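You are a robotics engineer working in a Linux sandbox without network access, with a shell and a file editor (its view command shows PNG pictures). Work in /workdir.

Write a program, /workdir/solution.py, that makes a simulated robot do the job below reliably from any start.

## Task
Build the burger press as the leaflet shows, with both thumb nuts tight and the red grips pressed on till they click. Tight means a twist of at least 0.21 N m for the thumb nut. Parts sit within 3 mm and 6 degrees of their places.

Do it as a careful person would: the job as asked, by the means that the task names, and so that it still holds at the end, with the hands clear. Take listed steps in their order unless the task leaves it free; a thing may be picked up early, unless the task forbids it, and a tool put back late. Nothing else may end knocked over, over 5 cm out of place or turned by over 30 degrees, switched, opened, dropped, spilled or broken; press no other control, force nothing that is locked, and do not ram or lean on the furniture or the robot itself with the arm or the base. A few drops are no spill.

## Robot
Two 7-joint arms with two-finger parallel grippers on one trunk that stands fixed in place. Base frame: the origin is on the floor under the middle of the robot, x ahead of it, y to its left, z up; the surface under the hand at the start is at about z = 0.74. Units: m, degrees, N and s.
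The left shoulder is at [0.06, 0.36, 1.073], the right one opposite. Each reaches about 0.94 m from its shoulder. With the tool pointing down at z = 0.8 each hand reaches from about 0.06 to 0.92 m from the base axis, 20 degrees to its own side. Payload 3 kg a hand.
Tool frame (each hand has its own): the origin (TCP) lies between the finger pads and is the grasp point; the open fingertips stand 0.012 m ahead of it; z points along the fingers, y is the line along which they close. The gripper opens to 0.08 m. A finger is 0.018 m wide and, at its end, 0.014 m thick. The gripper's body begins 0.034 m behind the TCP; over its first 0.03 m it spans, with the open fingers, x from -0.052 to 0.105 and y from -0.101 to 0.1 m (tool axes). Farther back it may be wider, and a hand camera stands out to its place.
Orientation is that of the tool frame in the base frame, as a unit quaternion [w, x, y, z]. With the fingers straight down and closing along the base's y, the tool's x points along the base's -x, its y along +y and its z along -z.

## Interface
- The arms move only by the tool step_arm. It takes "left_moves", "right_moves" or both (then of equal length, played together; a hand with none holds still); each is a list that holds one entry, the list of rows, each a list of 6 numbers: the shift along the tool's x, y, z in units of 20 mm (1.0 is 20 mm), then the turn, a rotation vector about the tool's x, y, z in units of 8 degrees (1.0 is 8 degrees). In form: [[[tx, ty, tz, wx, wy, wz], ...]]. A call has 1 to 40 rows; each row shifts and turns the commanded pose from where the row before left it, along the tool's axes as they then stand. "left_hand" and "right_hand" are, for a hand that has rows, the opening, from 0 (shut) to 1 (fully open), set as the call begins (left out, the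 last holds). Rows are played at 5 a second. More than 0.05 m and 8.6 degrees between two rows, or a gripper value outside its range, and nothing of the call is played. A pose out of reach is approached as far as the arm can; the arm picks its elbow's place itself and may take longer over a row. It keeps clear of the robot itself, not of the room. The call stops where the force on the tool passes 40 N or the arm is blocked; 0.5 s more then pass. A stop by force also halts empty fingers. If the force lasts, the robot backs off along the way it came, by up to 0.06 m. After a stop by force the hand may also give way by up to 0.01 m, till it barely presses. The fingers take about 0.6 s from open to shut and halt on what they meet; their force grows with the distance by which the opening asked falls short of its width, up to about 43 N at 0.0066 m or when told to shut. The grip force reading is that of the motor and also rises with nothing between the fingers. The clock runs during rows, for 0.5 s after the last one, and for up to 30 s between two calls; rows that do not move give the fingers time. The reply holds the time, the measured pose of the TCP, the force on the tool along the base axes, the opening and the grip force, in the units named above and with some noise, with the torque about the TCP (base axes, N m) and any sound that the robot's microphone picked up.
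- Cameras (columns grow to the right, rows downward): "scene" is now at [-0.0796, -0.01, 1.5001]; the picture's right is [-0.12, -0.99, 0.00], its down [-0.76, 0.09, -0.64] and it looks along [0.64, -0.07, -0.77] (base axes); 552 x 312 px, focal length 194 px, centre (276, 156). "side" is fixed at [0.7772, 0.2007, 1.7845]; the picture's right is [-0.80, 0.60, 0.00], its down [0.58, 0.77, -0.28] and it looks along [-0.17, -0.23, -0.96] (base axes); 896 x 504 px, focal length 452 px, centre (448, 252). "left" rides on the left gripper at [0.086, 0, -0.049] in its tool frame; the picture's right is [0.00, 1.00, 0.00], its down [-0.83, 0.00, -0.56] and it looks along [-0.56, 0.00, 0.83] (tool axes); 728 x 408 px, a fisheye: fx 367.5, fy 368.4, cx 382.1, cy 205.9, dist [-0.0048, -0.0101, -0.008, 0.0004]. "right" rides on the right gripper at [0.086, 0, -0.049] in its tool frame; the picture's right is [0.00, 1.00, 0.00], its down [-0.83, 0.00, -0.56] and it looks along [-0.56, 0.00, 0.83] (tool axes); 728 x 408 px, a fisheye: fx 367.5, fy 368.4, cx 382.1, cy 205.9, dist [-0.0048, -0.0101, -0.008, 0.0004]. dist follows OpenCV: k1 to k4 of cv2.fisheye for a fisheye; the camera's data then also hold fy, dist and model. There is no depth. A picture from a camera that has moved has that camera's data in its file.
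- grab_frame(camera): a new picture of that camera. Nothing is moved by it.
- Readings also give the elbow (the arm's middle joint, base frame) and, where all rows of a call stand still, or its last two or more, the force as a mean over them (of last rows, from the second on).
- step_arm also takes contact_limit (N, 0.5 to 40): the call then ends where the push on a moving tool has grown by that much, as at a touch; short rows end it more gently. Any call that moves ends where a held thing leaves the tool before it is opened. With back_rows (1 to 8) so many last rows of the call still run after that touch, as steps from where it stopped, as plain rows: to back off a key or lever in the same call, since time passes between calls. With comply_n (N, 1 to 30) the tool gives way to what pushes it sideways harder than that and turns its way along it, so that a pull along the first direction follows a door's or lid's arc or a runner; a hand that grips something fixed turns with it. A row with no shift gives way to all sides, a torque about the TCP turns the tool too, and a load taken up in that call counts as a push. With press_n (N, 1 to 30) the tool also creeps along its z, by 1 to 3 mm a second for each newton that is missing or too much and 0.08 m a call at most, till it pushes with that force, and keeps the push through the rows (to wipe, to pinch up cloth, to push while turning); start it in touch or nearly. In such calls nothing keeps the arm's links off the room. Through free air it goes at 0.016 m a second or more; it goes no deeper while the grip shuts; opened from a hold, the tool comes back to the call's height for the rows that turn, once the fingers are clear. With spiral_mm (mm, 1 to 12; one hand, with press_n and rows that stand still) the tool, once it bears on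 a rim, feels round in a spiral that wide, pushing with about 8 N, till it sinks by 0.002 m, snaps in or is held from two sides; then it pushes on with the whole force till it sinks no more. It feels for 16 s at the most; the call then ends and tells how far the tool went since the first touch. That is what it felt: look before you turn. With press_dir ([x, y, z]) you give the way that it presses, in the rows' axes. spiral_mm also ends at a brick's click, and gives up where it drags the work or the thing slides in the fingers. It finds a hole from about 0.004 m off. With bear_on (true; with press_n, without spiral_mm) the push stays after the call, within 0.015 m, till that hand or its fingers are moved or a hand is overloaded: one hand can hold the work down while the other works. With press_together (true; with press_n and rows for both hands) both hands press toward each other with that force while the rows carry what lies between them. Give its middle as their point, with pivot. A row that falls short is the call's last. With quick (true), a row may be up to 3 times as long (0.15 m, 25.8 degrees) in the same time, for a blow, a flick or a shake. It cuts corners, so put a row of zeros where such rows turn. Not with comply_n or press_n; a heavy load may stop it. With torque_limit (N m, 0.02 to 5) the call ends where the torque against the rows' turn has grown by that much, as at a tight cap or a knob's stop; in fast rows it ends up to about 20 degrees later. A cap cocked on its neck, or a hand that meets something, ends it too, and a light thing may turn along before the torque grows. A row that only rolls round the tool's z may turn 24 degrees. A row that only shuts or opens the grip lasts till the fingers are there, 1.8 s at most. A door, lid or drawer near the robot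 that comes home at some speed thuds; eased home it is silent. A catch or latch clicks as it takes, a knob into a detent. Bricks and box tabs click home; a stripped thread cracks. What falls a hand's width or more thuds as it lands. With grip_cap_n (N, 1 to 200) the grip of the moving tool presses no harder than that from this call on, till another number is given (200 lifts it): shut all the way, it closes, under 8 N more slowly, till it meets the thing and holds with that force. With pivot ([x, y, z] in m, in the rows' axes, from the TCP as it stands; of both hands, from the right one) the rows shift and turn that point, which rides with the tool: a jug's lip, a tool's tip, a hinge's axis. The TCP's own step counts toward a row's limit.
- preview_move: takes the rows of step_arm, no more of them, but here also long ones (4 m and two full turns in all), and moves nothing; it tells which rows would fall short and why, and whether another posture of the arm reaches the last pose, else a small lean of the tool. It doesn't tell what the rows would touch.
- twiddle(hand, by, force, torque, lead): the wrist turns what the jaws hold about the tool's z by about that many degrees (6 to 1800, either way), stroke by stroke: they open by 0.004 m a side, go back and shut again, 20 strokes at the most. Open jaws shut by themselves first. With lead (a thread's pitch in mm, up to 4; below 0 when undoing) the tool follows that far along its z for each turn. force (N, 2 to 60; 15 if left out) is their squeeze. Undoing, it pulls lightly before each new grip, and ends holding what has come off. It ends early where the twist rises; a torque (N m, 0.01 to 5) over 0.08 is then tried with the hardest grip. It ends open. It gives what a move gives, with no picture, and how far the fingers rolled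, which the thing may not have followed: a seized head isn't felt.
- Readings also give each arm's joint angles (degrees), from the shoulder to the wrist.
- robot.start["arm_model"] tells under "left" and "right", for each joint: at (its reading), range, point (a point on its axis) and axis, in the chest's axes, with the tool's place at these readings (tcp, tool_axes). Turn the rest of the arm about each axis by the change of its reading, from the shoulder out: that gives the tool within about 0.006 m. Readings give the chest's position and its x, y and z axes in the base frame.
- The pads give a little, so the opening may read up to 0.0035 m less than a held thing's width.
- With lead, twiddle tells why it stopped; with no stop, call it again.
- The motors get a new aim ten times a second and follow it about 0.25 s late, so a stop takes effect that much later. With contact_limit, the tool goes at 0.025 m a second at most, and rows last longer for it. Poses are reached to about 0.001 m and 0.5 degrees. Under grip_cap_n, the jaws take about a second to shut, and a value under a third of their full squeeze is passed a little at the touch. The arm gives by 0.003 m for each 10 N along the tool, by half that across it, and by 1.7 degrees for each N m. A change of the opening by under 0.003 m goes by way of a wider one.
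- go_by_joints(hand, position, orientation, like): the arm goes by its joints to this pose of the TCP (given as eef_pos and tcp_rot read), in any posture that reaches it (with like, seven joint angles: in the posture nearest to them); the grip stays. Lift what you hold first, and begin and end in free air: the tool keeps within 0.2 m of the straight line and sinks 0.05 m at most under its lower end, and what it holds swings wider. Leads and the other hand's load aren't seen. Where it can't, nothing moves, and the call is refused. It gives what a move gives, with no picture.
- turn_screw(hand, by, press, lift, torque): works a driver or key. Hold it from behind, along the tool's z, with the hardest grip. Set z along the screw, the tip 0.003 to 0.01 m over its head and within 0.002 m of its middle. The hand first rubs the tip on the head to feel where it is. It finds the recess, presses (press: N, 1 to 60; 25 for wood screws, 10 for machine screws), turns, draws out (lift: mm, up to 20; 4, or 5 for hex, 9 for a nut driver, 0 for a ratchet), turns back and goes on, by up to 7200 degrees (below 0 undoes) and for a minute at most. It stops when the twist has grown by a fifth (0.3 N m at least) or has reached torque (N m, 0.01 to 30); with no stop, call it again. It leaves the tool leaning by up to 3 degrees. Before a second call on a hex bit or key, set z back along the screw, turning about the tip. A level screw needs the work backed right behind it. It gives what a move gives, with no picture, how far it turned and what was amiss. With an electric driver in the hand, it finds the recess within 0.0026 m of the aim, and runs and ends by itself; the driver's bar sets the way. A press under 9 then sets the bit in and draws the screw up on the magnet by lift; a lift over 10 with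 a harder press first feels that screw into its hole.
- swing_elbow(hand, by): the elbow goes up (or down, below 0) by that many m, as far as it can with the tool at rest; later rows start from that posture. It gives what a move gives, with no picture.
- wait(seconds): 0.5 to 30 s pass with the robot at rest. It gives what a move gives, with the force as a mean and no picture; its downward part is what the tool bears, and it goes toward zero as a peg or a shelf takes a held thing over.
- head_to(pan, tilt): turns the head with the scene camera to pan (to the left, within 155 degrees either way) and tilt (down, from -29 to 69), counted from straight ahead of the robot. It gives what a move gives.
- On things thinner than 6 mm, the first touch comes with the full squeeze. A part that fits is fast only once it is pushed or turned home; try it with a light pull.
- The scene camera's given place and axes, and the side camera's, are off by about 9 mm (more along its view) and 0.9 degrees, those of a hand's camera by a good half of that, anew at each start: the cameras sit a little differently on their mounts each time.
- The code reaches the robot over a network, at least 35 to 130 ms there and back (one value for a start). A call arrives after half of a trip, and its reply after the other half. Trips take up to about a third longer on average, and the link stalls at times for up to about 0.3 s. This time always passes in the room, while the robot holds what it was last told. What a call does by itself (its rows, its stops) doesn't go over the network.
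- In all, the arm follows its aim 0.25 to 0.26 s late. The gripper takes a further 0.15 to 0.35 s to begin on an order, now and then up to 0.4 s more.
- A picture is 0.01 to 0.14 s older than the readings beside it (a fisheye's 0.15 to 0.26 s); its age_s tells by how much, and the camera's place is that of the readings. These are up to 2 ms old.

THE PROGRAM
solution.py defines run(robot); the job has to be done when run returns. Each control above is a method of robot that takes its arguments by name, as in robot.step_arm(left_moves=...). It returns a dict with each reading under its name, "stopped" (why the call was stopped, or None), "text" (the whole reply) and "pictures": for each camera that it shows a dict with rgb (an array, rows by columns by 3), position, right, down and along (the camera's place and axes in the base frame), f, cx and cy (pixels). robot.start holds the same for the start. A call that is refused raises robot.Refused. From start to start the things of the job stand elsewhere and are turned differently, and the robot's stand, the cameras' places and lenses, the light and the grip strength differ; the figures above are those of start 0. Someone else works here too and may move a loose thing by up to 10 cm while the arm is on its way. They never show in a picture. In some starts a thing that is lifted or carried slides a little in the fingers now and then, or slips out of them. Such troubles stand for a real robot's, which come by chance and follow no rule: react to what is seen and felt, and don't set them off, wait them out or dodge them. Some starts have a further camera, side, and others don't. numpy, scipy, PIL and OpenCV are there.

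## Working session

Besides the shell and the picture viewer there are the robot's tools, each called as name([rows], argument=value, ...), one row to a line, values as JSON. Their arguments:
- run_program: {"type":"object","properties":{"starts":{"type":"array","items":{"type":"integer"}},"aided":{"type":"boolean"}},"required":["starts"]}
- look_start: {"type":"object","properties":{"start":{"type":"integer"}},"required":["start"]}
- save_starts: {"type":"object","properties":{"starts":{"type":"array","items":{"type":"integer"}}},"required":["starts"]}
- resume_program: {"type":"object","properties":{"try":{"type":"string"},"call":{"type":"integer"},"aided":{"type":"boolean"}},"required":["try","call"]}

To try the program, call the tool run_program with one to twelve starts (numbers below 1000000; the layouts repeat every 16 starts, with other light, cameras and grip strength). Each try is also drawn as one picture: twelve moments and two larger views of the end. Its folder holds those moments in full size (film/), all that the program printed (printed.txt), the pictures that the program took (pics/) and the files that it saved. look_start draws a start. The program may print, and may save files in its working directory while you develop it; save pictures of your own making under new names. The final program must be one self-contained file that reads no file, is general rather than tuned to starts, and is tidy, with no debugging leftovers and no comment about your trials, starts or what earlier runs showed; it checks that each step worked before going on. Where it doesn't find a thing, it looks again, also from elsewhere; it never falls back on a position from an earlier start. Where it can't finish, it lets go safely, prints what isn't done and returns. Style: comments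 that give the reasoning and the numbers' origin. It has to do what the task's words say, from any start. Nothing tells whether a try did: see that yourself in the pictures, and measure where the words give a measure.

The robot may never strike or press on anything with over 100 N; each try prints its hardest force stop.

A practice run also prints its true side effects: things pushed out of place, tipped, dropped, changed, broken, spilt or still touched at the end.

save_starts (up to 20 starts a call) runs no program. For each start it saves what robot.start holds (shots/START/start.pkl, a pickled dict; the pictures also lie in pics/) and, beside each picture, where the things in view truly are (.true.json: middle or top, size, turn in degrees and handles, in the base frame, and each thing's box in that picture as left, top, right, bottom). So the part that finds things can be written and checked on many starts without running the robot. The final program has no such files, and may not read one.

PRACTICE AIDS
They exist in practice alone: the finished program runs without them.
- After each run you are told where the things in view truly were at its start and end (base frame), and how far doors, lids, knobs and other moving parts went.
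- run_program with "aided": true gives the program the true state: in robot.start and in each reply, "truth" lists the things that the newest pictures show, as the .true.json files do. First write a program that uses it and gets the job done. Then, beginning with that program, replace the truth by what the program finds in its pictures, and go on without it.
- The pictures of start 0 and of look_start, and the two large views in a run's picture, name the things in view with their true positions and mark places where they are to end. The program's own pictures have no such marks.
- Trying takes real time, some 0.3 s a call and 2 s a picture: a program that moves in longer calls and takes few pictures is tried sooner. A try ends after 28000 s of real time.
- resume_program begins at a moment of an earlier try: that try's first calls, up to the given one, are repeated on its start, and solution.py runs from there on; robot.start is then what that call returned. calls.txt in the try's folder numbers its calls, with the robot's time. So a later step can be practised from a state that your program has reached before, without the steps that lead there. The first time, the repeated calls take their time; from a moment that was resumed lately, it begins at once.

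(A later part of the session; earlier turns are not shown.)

```bash
cd /workdir; cat src/a_head.py src/b_view.py src/c_shape.py
```

```text
"""Builds the burger press: discs, rings, plungers, tubes, bar, thumb nuts, grips.

The two hand cameras first survey the table, which also calibrates them.  Every part is then
found by fitting its outline to the pictures.  Each is looked at again before it is picked up,
measured in the fingers, set down by touch, and checked in its place afterwards.
Units are metres, newtons and degrees; a pose is a 4 x 4 matrix.
"""
import collections
import contextlib
import functools
import itertools

import cv2
import numpy as np
from scipy import linalg, ndimage
from scipy.optimize import least_squares, linear_sum_assignment
from scipy.spatial.transform import Rotation

HANDS = ("left", "right")
X, Y, Z = np.eye(3)


# ---------------------------------------------------------------- poses

def unit(v):
    return v / (np.linalg.norm(v, axis=-1, keepdims=True) + 1e-12)


def dot(a, b):
    return (a * b).sum(-1, keepdims=True)


def turn(axis, degrees):
    return Rotation.from_rotvec(np.radians(degrees) * np.asarray(axis, float)).as_matrix()


def pose_of(position=(0, 0, 0), rotation=np.eye(3)):
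    pose = np.eye(4)
    pose[:3, :3], pose[:3, 3] = rotation, position
    return pose


def moved(pose, shift):
    return pose + pose_of(shift) - np.eye(4)


def turned(pose, rotation, pivot):
    return pose_of(pivot - rotation @ pivot, rotation) @ pose


def to_world(pose, points):
    return points @ pose[:3, :3].T + pose[:3, 3]


def to_local(pose, points):
    return (points - pose[:3, 3]) @ pose[:3, :3]


def angle_between(a, b):
    return np.degrees(np.arccos(np.clip(unit(a) @ unit(b), -1, 1)))


def swing(a, b):
    """The smallest rotation that takes direction a to direction b."""
    axis = np.cross(a, b)
    return turn(unit(axis) if np.linalg.norm(axis) > 1e-9 else X, angle_between(a, b))


def heading(degrees):
    return np.array([np.cos(np.radians(degrees)), np.sin(np.radians(degrees)), 0.0])


def distance(a, b):
    return float(np.linalg.norm(a[:3, 3] - b[:3, 3]))


def turn_between(a, b):
    """The rotation vector, in degrees and in the axes of pose a, that turns it like pose b."""
    return np.degrees(Rotation.from_matrix(a[:3, :3].T @ b[:3, :3]).as_rotvec())


# ---------------------------------------------------------------- pictures

# A hand camera's pose in its tool frame, from the robot's description: it leans in by 34.2 degrees.
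CAMERA_ON_TOOL = pose_of([0.086, 0, -0.049], turn(Y, -34.2) @ turn(Z, 90))


class View:
    """A picture from a hand's fisheye camera, with the pose that it was taken from."""

    def __init__(self, picture, reading, hand, mount):
        self.hand = hand
        self.rgb = cv2.GaussianBlur(np.asarray(picture["rgb"], np.uint8), (0, 0), 0.7)
        self.focal = np.array([picture["f"], picture["fy"]])
        self.centre = np.array([picture["cx"], picture["cy"]])
        self.dist = picture["dist"]
        u, _, vt = np.linalg.svd(np.column_stack([picture[k] for k in ("right", "down", "along")]))
        # The tool's position is exact in the readings; its axes come with more digits in the picture.
        self.tool = pose_of(reading[hand + "_eef_pos"], u @ vt @ CAMERA_ON_TOOL[:3, :3].T)
        self.opening = reading[hand + "_grip_width"]
        self.set_mount(mount)

    def corrected(self, mount):
        """The camera's pose, given its mount's error (shift and rotation vector, camera axes)."""
        return self.tool @ CAMERA_ON_TOOL @ pose_of(mount[:3], Rotation.from_rotvec(mount[3:]).as_matrix())

    def set_mount(self, mount):
        self.pose = self.corrected(mount)
        self.eye = self.pose[:3, 3]
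        # Usable pixels: inside the lens's image circle, and not on the hand's own fingers.
        self.usable = np.zeros(self.rgb.shape[:2], np.uint8)
        cv2.circle(self.usable, tuple(int(c) for c in self.centre), int(0.96 * self.focal[0]), 1, -1)
        self.usable[:3] = self.usable[-3:] = self.usable[:, :3] = self.usable[:, -3:] = 0
        for side in (1, -1):
            finger = [(x, side * (self.opening / 2 + y), z) for x in (-0.011, 0.0095)
                      for z, thick in ((0.0097, 0.018), (-0.008, 0.021), (-0.034, 0.04))
                      for y in (-0.0005, thick)]
            self.hide(to_world(self.tool, np.array(finger)))

    def hide(self, points, margin=3):
        """Marks the pixels that a convex thing with these corner points covers as unusable."""
        hull = cv2.convexHull(np.round(self.project(points)).astype(np.int32))
        cv2.fillConvexPoly(self.usable, hull, 0)
        cv2.polylines(self.usable, [hull], True, 0, margin)

    def distortion(self, theta):
        k, t = self.dist, theta * theta
        return 1 + t * (k[0] + t * (k[1] + t * (k[2] + t * k[3])))

    def project(self, points):
        p = to_local(self.pose, points)
        r = np.hypot(p[..., 0], p[..., 1]) + 1e-9
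        theta = np.arctan2(r, p[..., 2])
        scale = theta * self.distortion(np.minimum(theta, 1.4)) / r
        return self.centre + self.focal * scale[..., None] * p[..., :2]

    def rays(self, pixels):
        """Unit directions of these pixels, in the camera's axes."""
        p = (pixels - self.centre) / self.focal
        r = np.hypot(p[..., 0], p[..., 1]) + 1e-9
        theta = r
        for _ in range(5):
            theta = r / self.distortion(theta)
        return np.concatenate([p * (np.sin(theta) / r)[..., None], np.cos(theta)[..., None]], -1)

    def sees(self, pixels):
        return sample(self.usable, pixels, cv2.INTER_NEAREST) > 0


def sample(image, pixels, mode=cv2.INTER_LINEAR):
    """The image's values at a list or a grid of pixels; zero outside of it."""
    grid = np.asarray(pixels, np.float32)
    shape = grid.shape[:-1] + image.shape[2:]
    if grid.size == 0:
        return np.zeros(shape, image.dtype)
    return cv2.remap(image, grid.reshape(-1, grid.shape[-2], 2), None, mode).reshape(shape)


def calibrate(views):
    """Each hand camera's mount error, from spots that several pictures show; also these spots.

    The arms' poses are exact, so the error is that which makes the rays of each spot meet.
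    """
    sift = cv2.SIFT_create(contrastThreshold=0.006, enable_precise_upscale=True)
    spots = []
    for view in views:
        mask = cv2.erode(view.usable, np.ones((9, 9), np.uint8))
        keys, looks = sift.detectAndCompute(cv2.cvtColor(view.rgb, cv2.COLOR_RGB2GRAY), mask)
        spots.append((view.rays(np.array([k.pt for k in keys]).reshape(-1, 2)), looks))
    first, second, rays_a, rays_b = [], [], [], []
    for i, j in itertools.combinations(range(len(views)), 2):
        if min(len(spots[i][0]), len(spots[j][0])) < 2:
            continue
        for best, other in cv2.BFMatcher().knnMatch(spots[i][1], spots[j][1], k=2):
            if best.distance < 0.72 * other.distance:
                first.append(i)
                second.append(j)
                rays_a.append(spots[i][0][best.queryIdx])
                rays_b.append(spots[j][0][best.trainIdx])
    first, second, rays_a, rays_b = map(np.array, (first, second, rays_a, rays_b))

    def meet(mounts):
        """For each pair of rays: by how many pixels they miss, and where they come closest."""
        poses = np.array([v.corrected(mounts.reshape(2, 6)[HANDS.index(v.hand)]) for v in views])
        a = np.einsum("nij,nj->ni", poses[first, :3, :3], rays_a)
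        b = np.einsum("nij,nj->ni", poses[second, :3, :3], rays_b)
        between = poses[second, :3, 3] - poses[first, :3, 3]
        na, nb = np.cross(between, a), np.cross(between, b)
        miss = (na * b).sum(1) / np.sqrt((na * na + nb * nb).sum(1)) * views[0].focal[0]
        cos = (a * b).sum(1)
        depth = ((a - cos[:, None] * b) * between).sum(1) / (1 - cos * cos + 1e-9)
        return miss, poses[first, :3, 3] + a * depth[:, None]

    mounts = np.zeros(12)
    spread = np.tile([0.005] * 3 + [0.009] * 3, 2)      # the mounts' stated play: 5 mm, 0.5 degrees
    for gate, scale in ((20, 3.0), (4, 0.7), (1.5, 0.3)):
        miss, place = meet(mounts)
        good = (abs(miss) < gate) & (abs(place[:, 2] - 0.83) < 0.13)
        mounts = least_squares(lambda m: np.r_[meet(m)[0][good], 0.3 * m / spread], mounts,
                               loss="soft_l1", f_scale=scale, x_scale=spread, max_nfev=12).x
    miss, place = meet(mounts)
    return dict(zip(HANDS, mounts.reshape(2, 6))), place[abs(miss) < 1]


# ---------------------------------------------------------------- the parts' shapes

class Shape:
    """A part as turned solids and a slab; the origin is the middle of its foot, z its axis.

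    A solid is (x, profile), with the profile as (radius, height) from the bottom up.  A slab is
    (half length, profile), with half widths for radii.  A mark is a circle on a flat face, such
    as a hole's mouth: (x, radius, height, 1 on top or -1 underneath).  All are in millimetres.
    """

    def __init__(self, solids=(), slab=None, marks=()):
        edges, bands, drums, self.block = [], [], [], None
        for x, profile in solids:
            x, profile = x / 1000, np.array(profile) / 1000
            normals = self.normals(profile)
            for (r, h), below, above in zip(profile, normals, normals[1:]):
                edges.append(self.edge(*self.circle(x, r), h, below, above, below @ above < 0.6))
            for start, step, normal in zip(profile, np.diff(profile, axis=0), normals[1:]):
                if step[1] > 0:
                    count = int(np.ceil(np.linalg.norm(step) / 0.002))
                    bands += [(x, *(start + step * (k + 0.5) / count), *normal) for k in range(count)]
                    drums.append((x, start[0] + min(step[0], 0), start[1], start[1] + step[1]))
        if slab is not None:
            length, profile = slab[0] / 1000, np.array(slab[1]) / 1000
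            normals = self.normals(profile)
            self.block = np.r_[length, profile[-1]]
            for (width, h), below, above in zip(profile, normals, normals[1:]):
                outline = self.rectangle(length + width - profile[0, 0], width)
                edges.append(self.edge(*outline, h, below, above, True))
        for x, r, h, facing in marks:
            edges.append(self.edge(*self.circle(x / 1000, r / 1000), h / 1000, (0, facing), (0, facing), True))
        self.edges = np.vstack(edges)       # rows: point, tangent, the two faces' normals, sharp
        self.bands = np.array(bands).reshape(-1, 5)
        self.drums = np.array(drums).reshape(-1, 4)
        self.corners = self.edges[:, :3]
        self.height = self.corners[:, 2].max()
        self.radius = np.hypot(self.corners[:, 0], self.corners[:, 1]).max()
        self.surface = np.vstack([self.corners[::2], *self.faces()])

    def faces(self):
        """Points about 6 mm apart on the sides and the tops."""
        for x, r, h, _, _ in self.bands[::3]:
            yield self.circle(x, r)[0][::3] + Z * h
        for x, r, _, high in self.drums:
            for inner in np.arange(0.003, r - 0.004, 0.006):
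                yield self.circle(x, inner)[0][::3] + Z * high
        if self.block is not None:
            length, width, high = self.block
            yield np.array(list(itertools.product(np.arange(0.004 - length, length, 0.006),
                                                  np.arange(0.004 - width, width, 0.006), [high])))

    @staticmethod
    def normals(profile):
        return np.vstack([[0, -1], unit(np.diff(profile, axis=0)[:, ::-1] * [1, -1]), [0, 1]])

    @staticmethod
    def circle(x, r):
        out = np.array([heading(a) for a in np.linspace(0, 360, max(12, int(r / 0.0003)), False)])
        return out * r + X * x, out

    @staticmethod
    def rectangle(length, width):
        sides = [(out * far + np.cross(Z, out) * t, out)
                 for out, far, half in ((X, length, width), (-X, length, width), (Y, width, length), (-Y, width, length))
                 for t in np.linspace(0.002 - half, half - 0.002, int(half / 0.0015))]
        return np.array(sides).transpose(1, 0, 2)

    @staticmethod
    def edge(points, out, h, below, above, sharp):
        return np.column_stack([points + Z * h, np.cross(Z, out), out * below[0] + Z * below[1],
                                out * above[0] + Z * above[1], np.full(len(out), sharp)])

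    def contour(self, eye):
        """The edges facing an eye: points, tangents, and outward directions (zero if inside)."""
        e = self.edges
        first, second = (((eye - e[:, :3]) * e[:, k:k + 3]).sum(1) > 0 for k in (6, 9))
        outline = first != second
        keep = outline | (first & (e[:, 12] > 0))
        found = [np.column_stack([e[:, :6], (e[:, 6:9] + e[:, 9:12]) * outline[:, None]])[keep]]
        # A turned face's outline runs where its normal is square to the line of sight.
        x, r, h, nr, nz = self.bands.T
        cos = (r + nz / nr * (h - eye[2])) / (np.hypot(eye[0] - x, eye[1]) + 1e-9)
        for side in (1, -1):
            a = np.arctan2(eye[1], eye[0] - x) + side * np.arccos(np.clip(cos, -1, 1))
            c, s = np.cos(a), np.sin(a)
            found.append(np.column_stack([x + r * c, r * s, h, -nz * c, -nz * s, nr,
                                          nr * c, nr * s, nz])[abs(cos) < 1])
        found = np.vstack(found)
        return found[:, :3], found[:, 3:6], found[:, 6:]

    def hides(self, points, eye, grow=-0.0003):
        """Which points lie behind this shape; shrunk a little, it doesn't hide its own edges."""
        ray = eye - points
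        ray = np.where(abs(ray) < 1e-9, 1e-9, ray)
        x, r, low, high = self.drums.T
        px, py, pz = points[:, :1] - x, points[:, 1:2], points[:, 2:]
        a, b = (ray[:, :2] ** 2).sum(1)[:, None], px * ray[:, :1] + py * ray[:, 1:2]
        root = np.sqrt(np.maximum(b * b - a * (px * px + py * py - (r + grow) ** 2), 0))
        t0, t1 = (low - grow - pz) / ray[:, 2:], (high + grow - pz) / ray[:, 2:]
        enter = np.maximum(np.maximum((-b - root) / a, np.minimum(t0, t1)), 0)
        hidden = (enter < np.minimum(np.minimum((root - b) / a, np.maximum(t0, t1)), 1)).any(1)
        if self.block is not None:
            t0 = (self.block * [-1, -1, 0] - grow - points) / ray
            t1 = (self.block + grow - points) / ray
            enter = np.maximum(np.minimum(t0, t1).max(1), 0)
            hidden |= enter < np.minimum(np.maximum(t0, t1).min(1), 1)
        return hidden


# Sizes measured on close pictures and between the fingers.
PEGS, POSTS = (-78, 0, 78), (-125, 125)
PEG, POST = [(6.2, 19), (6.2, 21.5), (4.5, 23.3)], [(3.9, 19), (3.9, 129.3), (2.8, 131)]
SHAPES = {
    "base": Shape([(x, PEG) for x in PEGS] + [(x, POST) for x in POSTS],
                  slab=(145, [(50, 1), (50, 17), (48.2, 19)])),
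    "disc": Shape([(0, [(26, 0), (26, 10.3)])]),
    "ring": Shape([(0, [(29.5, 0), (29.5, 40)])], marks=[(0, 27, 40, 1), (0, 27, 0, -1)]),
    "plunger": Shape([(0, [(26.3, 0), (26.3, 12.5), (5.9, 12.5), (5.9, 89), (4, 93)])]),
    "tube": Shape([(0, [(10, 0), (10, 70)])], marks=[(0, 4.5, 70, 1), (0, 4.5, 0, -1)]),
    "bar": Shape(slab=(145, [(15, 0), (15, 12)]),
                 marks=[(x, 6.5 if x in PEGS else 4.3, h, facing)
                        for x in PEGS + POSTS for h, facing in ((12, 1), (0, -1))]),
    "nut": Shape([(0, [(9, 0), (9, 6), (15.6, 6), (15.6, 18)])], marks=[(0, 4, 18, 1), (0, 4, 0, -1)]),
    "grip": Shape([(0, [(12.3, 0), (12.3, 13), (15.3, 13), (17.2, 16.5), (17.9, 20.5), (17.4, 24.3),
                        (15.2, 28), (11, 30.7), (5, 32)])], marks=[(0, 6, 0, -1)]),
}


class Thing:
    """A part of the kit and where it is believed to be."""

    def __init__(self, kind, pose):
        self.kind, self.shape, self.pose = kind, SHAPES[kind], pose

    @property
    def axis(self):
        return self.pose[:3, 2]

    @property
    def middle(self):
        return self.pose[:3, 3] + self.axis * self.shape.height / 2

    def hides(self, points, eye, **how):
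        return self.shape.hides(to_local(self.pose, points), to_local(self.pose, eye), **how)


# ---------------------------------------------------------------- fitting shapes to pictures

def visible_contour(group, view, others):
    """Rows of point, tangent and outward direction along the group's edges in a view."""
    found = []
    for thing in group:
        points, tangents, outward = thing.shape.contour(to_local(thing.pose, view.eye))
        rotation = thing.pose[:3, :3].T
        found.append(np.hstack([to_world(thing.pose, points), tangents @ rotation, outward @ rotation]))
    found = np.vstack(found)
    # Points closer together than about three pixels would only repeat each other.
    found = found[::max(1, int(np.linalg.norm(group[0].middle - view.eye) / 0.16))]
    found = found[view.sees(view.project(found[:, :3]))]
    for thing in group:
        found = found[~thing.hides(found[:, :3], view.eye)]
    for thing in others:
        if len(found) and thing not in group:
            found = found[~thing.hides(found[:, :3], view.eye, grow=0.0005)]
    return found


def project_across(view, points, directions):
    """The points' pixels, and how far these move for a metre along the directions."""
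    pixels = view.project(np.stack([points, points + 1e-4 * directions]))
    return pixels[0], (pixels[1] - pixels[0]) * 1e4


def find_edges(view, points, tangents, reach):
    """Looks across each contour point, within about reach metres, for an edge in the picture.

    Gives the direction of the search in space, how far off the edge is along it, the edge's
    strength (0 to 1), and the pixels per metre there.
    """
    across = unit(np.cross(tangents, points - view.eye))
    pixels, step = project_across(view, points, across)
    along = unit(project_across(view, points, tangents)[1])
    normal = along[:, ::-1] * [1, -1]
    scale = (step * normal).sum(1)
    normal, scale = normal * np.sign(scale)[:, None], abs(scale) + 1e-6
    window = np.maximum(reach * scale, 1.2)[:, None]
    half = int(min(2 * np.median(window), 30)) + 2
    t = np.arange(-half, half + 1.0)
    line = pixels[:, None] + normal[:, None] * t[:, None]
    colour = sum(sample(view.rgb, line + k * along[:, None]).astype(np.float32) for k in (-1.3, 0, 1.3)) / 3
    # Contrast relative to the brightness, so that edges in shadow count like those in the light.
    slope = np.linalg.norm(colour[:, 2:] - colour[:, :-2], axis=2)
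    contrast = (slope / (colour[:, 1:-1].mean(2) + 50))[:, 1:-1]
    before, here, after = slope[:, :-2], slope[:, 1:-1], slope[:, 2:]
    peak = (here > before) & (here >= after) & view.sees(line[:, 2:-2])
    offset = t[2:-2] + 0.5 * (after - before) / np.maximum(2 * here - before - after, 1e-6) * peak
    strength = peak * contrast ** 2 / (contrast ** 2 + 0.13 ** 2)
    best = np.arange(len(points)), (strength * np.exp(-0.5 * (offset / window) ** 2)).argmax(1)
    return across, offset[best] / scale, strength[best], scale


def edge_equations(view, contour, reach, pivot):
    """Weighted equations for the shift, and the turn about the pivot, that brings edges home."""
    points = contour[:, :3]
    across, offset, strength, scale = find_edges(view, points, contour[:, 3:6], reach)
    doubt = np.maximum(reach, 0.9 / scale)
    weight = np.sqrt(strength) / (1 + (offset / doubt) ** 2) / (0.7 * doubt + 0.0004)
    return np.hstack([across, np.cross(points - pivot, across)]) * weight[:, None], offset * weight


def motion(change, pivot):
    """The transform for a solution of these equations."""
    return moved(turned(np.eye(4), Rotation.from_rotvec(change[3:]).as_matrix(), pivot), change[:3])


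# How far a pose may be wrong along (m) and about (degrees) each axis.  This settles what the
# views leave open, such as the depth in a single picture.
FREE = (0.02, 0.02, 0.02, 30, 30, 30)
SLIDING = (0.02, 0.02, 1e-6, 0.001, 0.001, 20)


def fit(group, views, others=(), reaches=(0.004, 0.002, 0.001, 0.0005), slack=FREE, axes=np.eye(3)):
    """Moves a rigid group of things until their edges lie on those in the views."""
    firmness = 1 / np.r_[slack[:3], np.radians(slack[3:])]
    root = linalg.block_diag(axes, axes) * firmness
    prior = root @ root.T
    total = np.zeros(6)
    for reach in reaches:
        contours = [(v, c) for v in views for c in [visible_contour(group, v, others)] if len(c) > 5]
        for _ in range(3):
            pivot = group[0].middle
            matrix, vector = prior, -prior @ total
            for view, contour in contours:
                rows, offsets = edge_equations(view, contour, reach, pivot)
                matrix, vector = matrix + rows.T @ rows, vector + rows.T @ offsets
            change = np.linalg.solve(matrix, vector)
            total += change
            step = motion(change, pivot)
            for thing in group:
                thing.pose = step @ thing.pose
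            for _, contour in contours:
                contour[:, :3] = to_world(step, contour[:, :3])
            if np.linalg.norm(change[:3]) + 0.03 * np.linalg.norm(change[3:]) < 0.1 * reach:
                break


def agreement(group, views, others=()):
    """The share of the group's visible edges that the views confirm; 0 if hardly any are in view."""
    scores = [np.zeros(8)]
    for view in views:
        contour = visible_contour(group, view, others)
        if len(contour) > 5:
            _, offset, strength, scale = find_edges(view, contour[:, :3], contour[:, 3:6], 0.0005)
            scores.append(strength * np.exp(-0.5 * (offset / np.maximum(0.0006, 1 / scale)) ** 2))
    return float(np.concatenate(scores).mean())


def refine_mounts(things, views, mounts):
    """Improves the mounts and the things' poses together, on the things' edges in all views."""
    count = 12 + 6 * len(things)
    for reach in (0.0015, 0.001, 0.0007, 0.0005, 0.0005, 0.0005):
        # Damping holds back what no picture shows, such as a round part's spin.
        matrix, vector = np.diag(np.tile([1e4] * 3 + [30.0] * 3, count // 6)), np.zeros(count)
        for view, (n, thing) in itertools.product(views, enumerate(things)):
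            contour = visible_contour([thing], view, neighbours(thing, things))
            if len(contour) > 5:
                rows, offsets = edge_equations(view, contour, reach, thing.middle)
                about_eye = rows[:, 3:] + np.cross(thing.middle - view.eye, rows[:, :3])
                rows = np.hstack([-rows[:, :3] @ view.pose[:3, :3], -about_eye @ view.pose[:3, :3], rows])
                index = np.r_[np.arange(6) + 6 * HANDS.index(view.hand), np.arange(6) + 12 + 6 * n]
                matrix[np.ix_(index, index)] += rows.T @ rows
                vector[index] += rows.T @ offsets
        changes = np.linalg.solve(matrix, vector).reshape(-1, 6)
        for hand, change in zip(HANDS, changes):
            mounts[hand] = mounts[hand] + change
        for view in views:
            view.set_mount(mounts[view.hand])
        for thing, change in zip(things, changes[2:]):
            thing.pose = motion(change, thing.middle) @ thing.pose


def neighbours(thing, things):
    """The things near enough to hide some of this one."""
    return [t for t in things if t is not thing
            and np.linalg.norm(t.middle - thing.middle) < t.shape.radius + thing.shape.radius + 0.06]
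```

```bash
cd /workdir; cat src/d_table.py src/e_find.py
```

```text
# ---------------------------------------------------------------- colours, mat and clutter

TABLE_Z, MAT_Z = 0.74, 0.75     # the table as the task gives it; the mat on it is 10 mm thick
OTHER, WOOD, MAT, GREEN, RED, PALE, DIM, DARK, BRASS = range(9)
CELL = 0.003                    # of the maps, which cover all that the arms can reach
GRID = np.stack(np.meshgrid(np.arange(0.30, 1.08, CELL), np.arange(-0.85, 0.65, CELL), indexing="ij"), -1)


def tones(rgb):
    """Redness, blueness and brightness as logarithms, so that a colour cast only shifts them."""
    c = np.log(rgb.astype(np.float32) + 6)
    return np.stack([c[..., 0] - c[..., 1], c[..., 2] - c[..., 1], c.mean(-1)], -1)


def wood_tone(views):
    """The table's tone in one camera's views: the reference for all other colours."""
    seen = []
    for view in views:
        pixels = view.project(grid_at(TABLE_Z)[10:200:5, 80:420:5])
        seen.append(tones(sample(view.rgb, pixels)[view.sees(pixels)]))
    seen = np.vstack(seen)
    return np.median(seen[(seen[:, 0] > 0.03) & (seen[:, 0] < 0.35) & (seen[:, 1] < -0.15)], axis=0)


def classify(view, wood):
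    """Gives each pixel a colour class; the bounds lie midway between the materials' tones."""
    red, blue, light = np.moveaxis(tones(view.rgb) - wood, -1, 0)
    grey = (abs(red + 0.55 * blue) < 0.1) & (blue > 0.09) & (blue < 0.39)
    tests = {WOOD: (abs(red - 0.015) < 0.065) & (abs(blue + 0.04) < 0.07) & (light > -1.05),
             MAT: (abs(red + 0.4) < 0.11) & (abs(blue - 0.52) < 0.11),
             GREEN: (red < -0.14) & (blue < -0.1),
             RED: (red > 0.22) & (blue > -0.02),
             PALE: grey & (light > -0.3),
             DIM: grey & (light > -0.75),
             BRASS: (red > 0) & (blue < -0.11),
             DARK: grey | (light < -1.05)}
    view.classes = np.select(list(tests.values()), list(tests), OTHER).astype(np.uint8)


def grid_at(z):
    return np.dstack([GRID, np.full(GRID.shape[:2], z)])


def overlay_views(views, points, measure):
    """The mean of measure(view, pixels) over the views that show each point; near views count most."""
    total, weights = 0, 1e-3
    for view in views:
        pixels = view.project(points)
        weight = (view.sees(pixels) * (0.3 / np.linalg.norm(points - view.eye, axis=-1)) ** 3)[..., None]
        total, weights = total + weight * measure(view, pixels), weights + weight
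    return (total / (weights + 0.02)).astype(np.float32)


def class_shares(views, points):
    """For each point and colour class, the share of the views in which it has that colour."""
    return overlay_views(views, points, lambda view, pixels:
                         sample(view.classes, pixels, cv2.INTER_NEAREST)[..., None] == np.arange(9))


def footprints(things):
    """The cells of the map that these things cover."""
    covered = np.zeros(GRID.shape[:2], np.uint8)
    for thing in things:
        cells = np.round((to_world(thing.pose, thing.shape.corners)[:, :2] - GRID[0, 0]) / CELL)
        cv2.fillConvexPoly(covered, cv2.convexHull(cells[:, ::-1].astype(np.int32)), 1)
    return covered > 0


def round_kernel(radius):
    size = 2 * int(round(radius / CELL)) + 1
    return cv2.getStructuringElement(cv2.MORPH_ELLIPSE, (size, size))


class Table:
    """The mat's outline, and the bins, leaflet and walls that the hands have to keep off."""

    def __init__(self, views, spots):
        self.spots = spots
        blue = (class_shares(views, grid_at(MAT_Z))[..., MAT] > 0.5).astype(np.uint8)
        labels, _ = ndimage.label(cv2.morphologyEx(blue, cv2.MORPH_OPEN, round_kernel(0.006)))
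        sizes = np.bincount(labels.ravel())[1:]
        points = GRID[np.isin(labels, 1 + np.flatnonzero(sizes > 0.15 * sizes.max()))]
        middle, size, angle = cv2.minAreaRect(points.astype(np.float32))
        self.mat, self.mat_half = pose_of([*middle, 0], turn(Z, angle)), np.array(size) / 2
        self.clutter, self.depth = np.zeros((0, 3)), np.zeros(GRID.shape[:2])
        self.bumps = []         # tool poses that turned out to be blocked

    def off_mat(self, points):
        """How far points lie outside the mat's edge; negative on the mat."""
        return (abs(to_local(self.mat, points)[..., :2]) - self.mat_half).max(-1)

    def level(self, points, margin=0):
        return np.where(self.off_mat(points) < margin, MAT_Z, TABLE_Z)

    def rest(self, kind, middle, rotation):
        """A thing turned this way, with its middle over that point, let down until it touches."""
        shape = SHAPES[kind]
        pose = pose_of(middle - rotation[:, 2] * shape.height / 2, rotation)
        corners = to_world(pose, shape.corners)
        return Thing(kind, moved(pose, Z * (self.level(corners) - corners[:, 2]).max()))

    def map_clutter(self, views, things):
        """Clutter stands wherever no view shows the bare table and no part of the kit is."""
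        ground = grid_at(TABLE_Z + 0.005)
        bare = sum((sample(view.classes, pixels, cv2.INTER_NEAREST) == WOOD) & view.sees(pixels)
                   for view in views for pixels in [view.project(ground)]) > 0
        covered = (~bare & (self.off_mat(ground) > CELL)).astype(np.uint8)
        covered[footprints(things)] = 0
        # Anything narrower than 42 mm is a part or a shadow; a bin's rim stands out by up to 6 mm.
        covered = cv2.dilate(cv2.erode(covered, round_kernel(0.021)), round_kernel(0.027))
        self.depth = ndimage.distance_transform_edt(covered) * CELL
        stands = (self.depth > 0) & (GRID[..., 0] > 0.42)       # nearer than that, the table just ends
        leaflet, under = self.leaflet(views, ground)
        # The rest is taken for bins: their rims are 0.065 m high, and cloths are heaped in them.
        top = np.dstack([GRID, TABLE_Z + np.clip(0.05 + self.depth, 0.065, 0.13)])
        border = top[stands & ~under & (self.depth < 1.2 * CELL)][::2]
        inside = top[::4, ::4][(stands & ~under & (self.depth < 0.2))[::4, ::4]]
        self.clutter = np.vstack([leaflet, inside] + [border - Z * drop for drop in np.arange(0, 0.06, 0.012)])

    def leaflet(self, views, ground):
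        """Points on the leaflet, which leans back on its stand, and the cells that it covers."""
        spots = self.spots[(self.off_mat(self.spots) > 0.01) & (abs(self.spots[:, 2] - 0.88) < 0.13)]
        corners = spots[np.random.default_rng(0).integers(len(spots), size=(3, 1500))]
        normals = unit(np.cross(corners[1] - corners[0], corners[2] - corners[0]))
        on_plane = (abs(normals @ spots.T - dot(normals, corners[0])) < 0.003) & (abs(abs(normals[:, 2:]) - 0.5) < 0.25)
        spots = spots[on_plane[on_plane.sum(1).argmax()]]
        if len(spots) < 25:
            return np.zeros((0, 3)), np.zeros(GRID.shape[:2], bool)
        middle = np.median(spots, 0)
        normal = np.linalg.svd(spots - spots.mean(0), full_matrices=False)[2][2]
        along = unit(np.cross(Z, normal * np.sign(normal[2])))
        back, up = np.cross(Z, along), np.cross(normal * np.sign(normal[2]), along)
        foot = spots.mean(0) + up * (TABLE_Z - spots[:, 2].mean()) / up[2]
        # It ends where the table's colour shows along its lower edge.
        steps = np.arange(-0.45, 0.45, CELL)
        runs = ndimage.label(class_shares(views, foot + 0.008 * up + np.outer(steps, along))[:, WOOD] < 0.3)[0]
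        steps = steps[runs == runs[abs(steps - (middle - foot) @ along).argmin()]]
        first, last = steps[0], steps[-1]
        sheet = [foot + a * along + b * up for a in np.linspace(first, last, 60) for b in np.arange(0, 0.33, 0.006)]
        beside = abs((ground - foot) @ along - (first + last) / 2) - (last - first) / 2
        return np.array(sheet), (beside < 0.009) & ((ground - foot) @ back > -0.01)


# ---------------------------------------------------------------- finding the parts

KIT = {"base": 1, "bar": 1, "disc": 3, "grip": 3, "plunger": 3, "tube": 2, "nut": 2, "ring": 3}
# The rings mirror whatever is around them, so they have no colour and are told by their edges.
COLOUR = {"base": [PALE, DIM], "bar": [DARK], "disc": [GREEN], "grip": [RED], "plunger": [PALE, DIM],
          "tube": [PALE, DIM], "nut": [DIM, DARK, BRASS]}
# The tilts at which a part can come to rest, apart from upright or astride the mat's edge.
FALLEN = {"disc": (90,), "grip": (73, 139, 180), "plunger": (104,), "tube": (90,), "nut": (40, 90, 180), "ring": (90,)}
ENDS_ALIKE = ("ring", "tube", "bar")
CREDIBLE = 0.49                 # a true fit scores 0.52 to 0.8, a false one 0.47 at the most


def colour_match(thing, views, others):
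    """How well the thing's outline parts its own colour from what lies around it (0 to 1)."""
    scores = [np.zeros(4)]
    for view in views:
        contour = visible_contour([thing], view, others)
        contour = contour[np.abs(contour[:, 6:]).sum(1) > 0]
        if len(contour) > 5:
            across = unit(np.cross(contour[:, 3:6], contour[:, :3] - view.eye))
            out = across * np.sign((across * contour[:, 6:]).sum(1))[:, None]
            pixels = view.project(np.stack([contour[:, :3] - 0.0028 * out, contour[:, :3] + 0.004 * out]))
            inner, outer = np.isin(sample(view.classes, pixels, cv2.INTER_NEAREST), COLOUR[thing.kind])
            scores.append(inner & ~outer)
    return float(np.concatenate(scores).mean())


def credibility(thing, views, others):
    edges = agreement([thing], views, others)
    return np.sqrt(edges * colour_match(thing, views, others)) if thing.kind in COLOUR else edges


def best_views(point, views, count=7):
    showing = [v for v in views if v.sees(v.project(point[None]))[0]]
    return sorted(showing, key=lambda v: np.linalg.norm(v.eye - point))[:count]


def stencil(inside, around):
    """A filter that answers where the inside is filled and the ground around it is not."""
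    return (inside / inside.sum() - around / around.sum()).astype(np.float32)


def peaks(response, count):
    top = (response == ndimage.maximum_filter(response, 9)) & (response > 0.05)
    return [tuple(cell) for cell in np.argwhere(top)[np.argsort(-response[top])[:count]]]


def brightness(view, pixels):
    return tones(sample(view.rgb, pixels))[..., 2:]


def rim_light(view, pixels):
    """How much a pixel stands out as a thin line, as a ring's rim does."""
    grey = np.log(cv2.cvtColor(view.rgb, cv2.COLOR_RGB2GRAY).astype(np.float32) + 20)
    ridge = np.abs(grey - cv2.GaussianBlur(grey, (0, 0), 2))
    return sample(cv2.GaussianBlur(np.minimum(ridge / 0.1, 1), (0, 0), 1.5), pixels)[..., None]


# What gives a round part away from above: the height, what to measure there (None for the part's
# colour), and the inner and outer radius of the spot.  Standing parts first, then fallen ones.
SIGNS = {"disc": [(0.757, None, 0, 0.024), (0.77, None, 0, 0.008)],
         "grip": [(0.767, None, 0, 0.016)],
         "nut": [(0.762, None, 0, 0.013), (0.76, None, 0, 0.007)],
         "plunger": [(0.758, None, 0, 0.024), (0.77, None, 0, 0.009)],
         "tube": [(0.82, brightness, 0.004, 0.01), (0.81, brightness, 0.004, 0.01), (0.755, None, 0, 0.009)],
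         "ring": [(0.79, rim_light, 0.025, 0.031), (0.78, rim_light, 0.025, 0.031), (0.77, rim_light, 0, 0.025)]}


def long_guesses(kind, views, table, allowed):
    """Groups of rough poses of the base or the bar, one group for each likely place."""
    shares = class_shares(views, grid_at(0.762))
    filled = shares[..., DARK] if kind == "bar" else 1 - shares[..., [WOOD, MAT]].sum(-1)
    offsets = np.dstack(np.mgrid[-56:57, -56:57]) * CELL
    angles, responses = np.arange(0, 180, 4), []
    for angle in angles:
        outside = (abs(offsets @ turn(Z, angle)[:2, :2]) - SHAPES[kind].block[:2]).max(-1)
        responses.append(cv2.filter2D(filled, -1, stencil(outside < 0, (outside > 0.003) & (outside < 0.018))))
    for cell in peaks(np.max(responses, 0) * allowed, 3):
        flat = turn(Z, angles[np.argmax([response[cell] for response in responses])])
        yield [table.rest(kind, np.r_[GRID[cell], 0], flat)]


def round_guesses(kind, views, table, allowed):
    """Groups of rough poses of a round part, one group for each likely place."""
    radius, ranked, tried = np.hypot(*np.mgrid[-16:17, -16:17]) * CELL, [], []
    for z, measure, inner, outer in SIGNS[kind]:
        if measure is None:
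            filled = class_shares(views, grid_at(z))[..., COLOUR[kind]].sum(-1)
        else:
            filled = overlay_views(views, grid_at(z), measure)[..., 0]
        spot = (radius >= inner) & (radius < outer)
        response = cv2.filter2D(filled, -1, stencil(spot, abs(radius - outer - 0.01) < 0.005))
        if inner:
            hollow = cv2.filter2D(filled, -1, stencil(spot, (radius < 0.8 * inner) & (radius > inner - 0.012)))
            response = np.minimum(response, hollow)
        else:
            response = cv2.GaussianBlur(response, (0, 0), 1.5)
        ranked += enumerate(peaks(response * allowed, 12))
    for _, cell in sorted(ranked):
        point = np.r_[GRID[cell], 0]
        if all(np.linalg.norm(point - p) > 0.008 for p in tried):
            tried.append(point)
            yield resting_poses(kind, point, table)


def resting_poses(kind, point, table):
    """All the ways in which such a part might stand or lie at this point."""
    rotations = [np.eye(3)]
    if -0.005 < table.off_mat(point) < 0.03:
        local = to_local(table.mat, point)
        side = np.argmax(abs(local[:2]) - table.mat_half)
        rotations.append(turn(np.cross(Z, table.mat[:3, side] * np.sign(local[side])), 16))
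    for tilt in FALLEN[kind]:
        arc = 1 if tilt == 180 else 180 if kind in ENDS_ALIKE else 360
        rotations += [turn(heading(angle), tilt) for angle in np.arange(0, arc, arc // 8 + 1)]
    # What shows of a plunger is its foot, 0.04 m from its middle; of a tube, any piece of its length.
    shifts = {"plunger": (0.04,), "tube": (-0.018, 0, 0.018)}.get(kind, (0,))
    return [table.rest(kind, point + shift * rotation[:, 2], rotation) for rotation in rotations
            for shift in (shifts if rotation[2, 2] < 1 else shifts[:1])]


def overlap(a, b):
    """Whether two things would be in the same place."""
    if b.shape.block is not None:
        a, b = b, a
    if a.shape.block is not None:
        return bool((abs(to_local(a.pose, b.middle) - Z * 0.01) < a.shape.block + [0, 0, 0.004]).all())
    return np.linalg.norm((a.middle - b.middle)[:2]) < 0.65 * (a.shape.radius + b.shape.radius)


def rests(thing, table):
    """Whether a fitted thing touches the table or the mat, rather than floats or is sunk."""
    corners = to_world(thing.pose, thing.shape.corners)
    return TABLE_Z - 0.005 < corners[:, 2].min() and (corners[:, 2] - table.level(corners)).min() < 0.005


def settle(thing, views, others, table):
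    """Sets a thing exactly upright on the table or the mat, unless the views speak against that."""
    if thing.kind in ENDS_ALIKE and thing.axis[2] < 0:
        thing.pose = thing.pose @ pose_of(Z * thing.shape.height, turn(X, 180))
    foot, tilt, corners = thing.pose[:3, 3], angle_between(thing.axis, Z), thing.shape.corners
    low = to_world(thing.pose, corners[corners[:, 2] < 0.009])
    astride = table.off_mat(low).min() < 0.002 and table.off_mat(low).max() > -0.002
    # Astride the mat's edge, a part leans by 10 mm over the width of its foot at the least.
    if tilt < ({"base": 0.6, "bar": 0.6, "grip": 20, "tube": 20}.get(thing.kind, 6) if astride else 20):
        level = min((TABLE_Z, MAT_Z), key=lambda z: abs(z - foot[2])) if astride else table.level(foot)
        upright = Thing(thing.kind, pose_of([*thing.middle[:2], level], swing(thing.axis, Z) @ thing.pose[:3, :3]))
        fit([upright], views, others, (0.002, 0.001, 0.0005), SLIDING)
        if agreement([upright], views, others) > 0.85 * agreement([thing], views, others):
            thing.pose = upright.pose


def still_there(thing, views, known, table):
    """Whether the views show a thing about where it was; it is fitted to them."""
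    close, others = best_views(thing.middle, views), neighbours(thing, known)
    fit([thing], close, others)
    settle(thing, close, others, table)
    return credibility(thing, close, others) > CREDIBLE


def find(kind, count, views, table, known):
    """Up to count parts of a kind that aren't among the known things, the most credible first."""
    # Within reach, and not inside what is too bulky to be a part.
    allowed = (np.linalg.norm(GRID, axis=-1) < 1.08) & (abs(GRID[..., 0] - 0.65) < 0.32) & ~footprints(known)
    allowed &= ~ndimage.binary_dilation(table.depth > 0.042, round_kernel(0.027))
    scored = []
    for group in (round_guesses if kind in SIGNS else long_guesses)(kind, views, table, allowed):
        close, others = best_views(group[0].middle, views), neighbours(group[0], known)
        for thing in group:
            fit([thing], close[:4], (), (0.005, 0.003), SLIDING)
        group.sort(key=lambda thing: -credibility(thing, close[:4], ()))
        for thing in group[:3]:
            fit([thing], close, others, (0.003, 0.002, 0.001, 0.0005))
            if rests(thing, table) and not any(overlap(thing, other) for other in known):
                settle(thing, close, others, table)
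                scored.append((credibility(thing, close, others), thing))
        if len(most_credible(scored, CREDIBLE + 0.1)) >= count:
            break
    return most_credible(scored, CREDIBLE if kind in SIGNS else 0.35)[:count]


def most_credible(scored, least):
    """The things that score at least this much, with only the best one at each place."""
    found = []
    for score, thing in sorted(scored, key=lambda entry: -entry[0]):
        if score > least and not any(overlap(thing, other) for other in found):
            found.append(thing)
    return found
```

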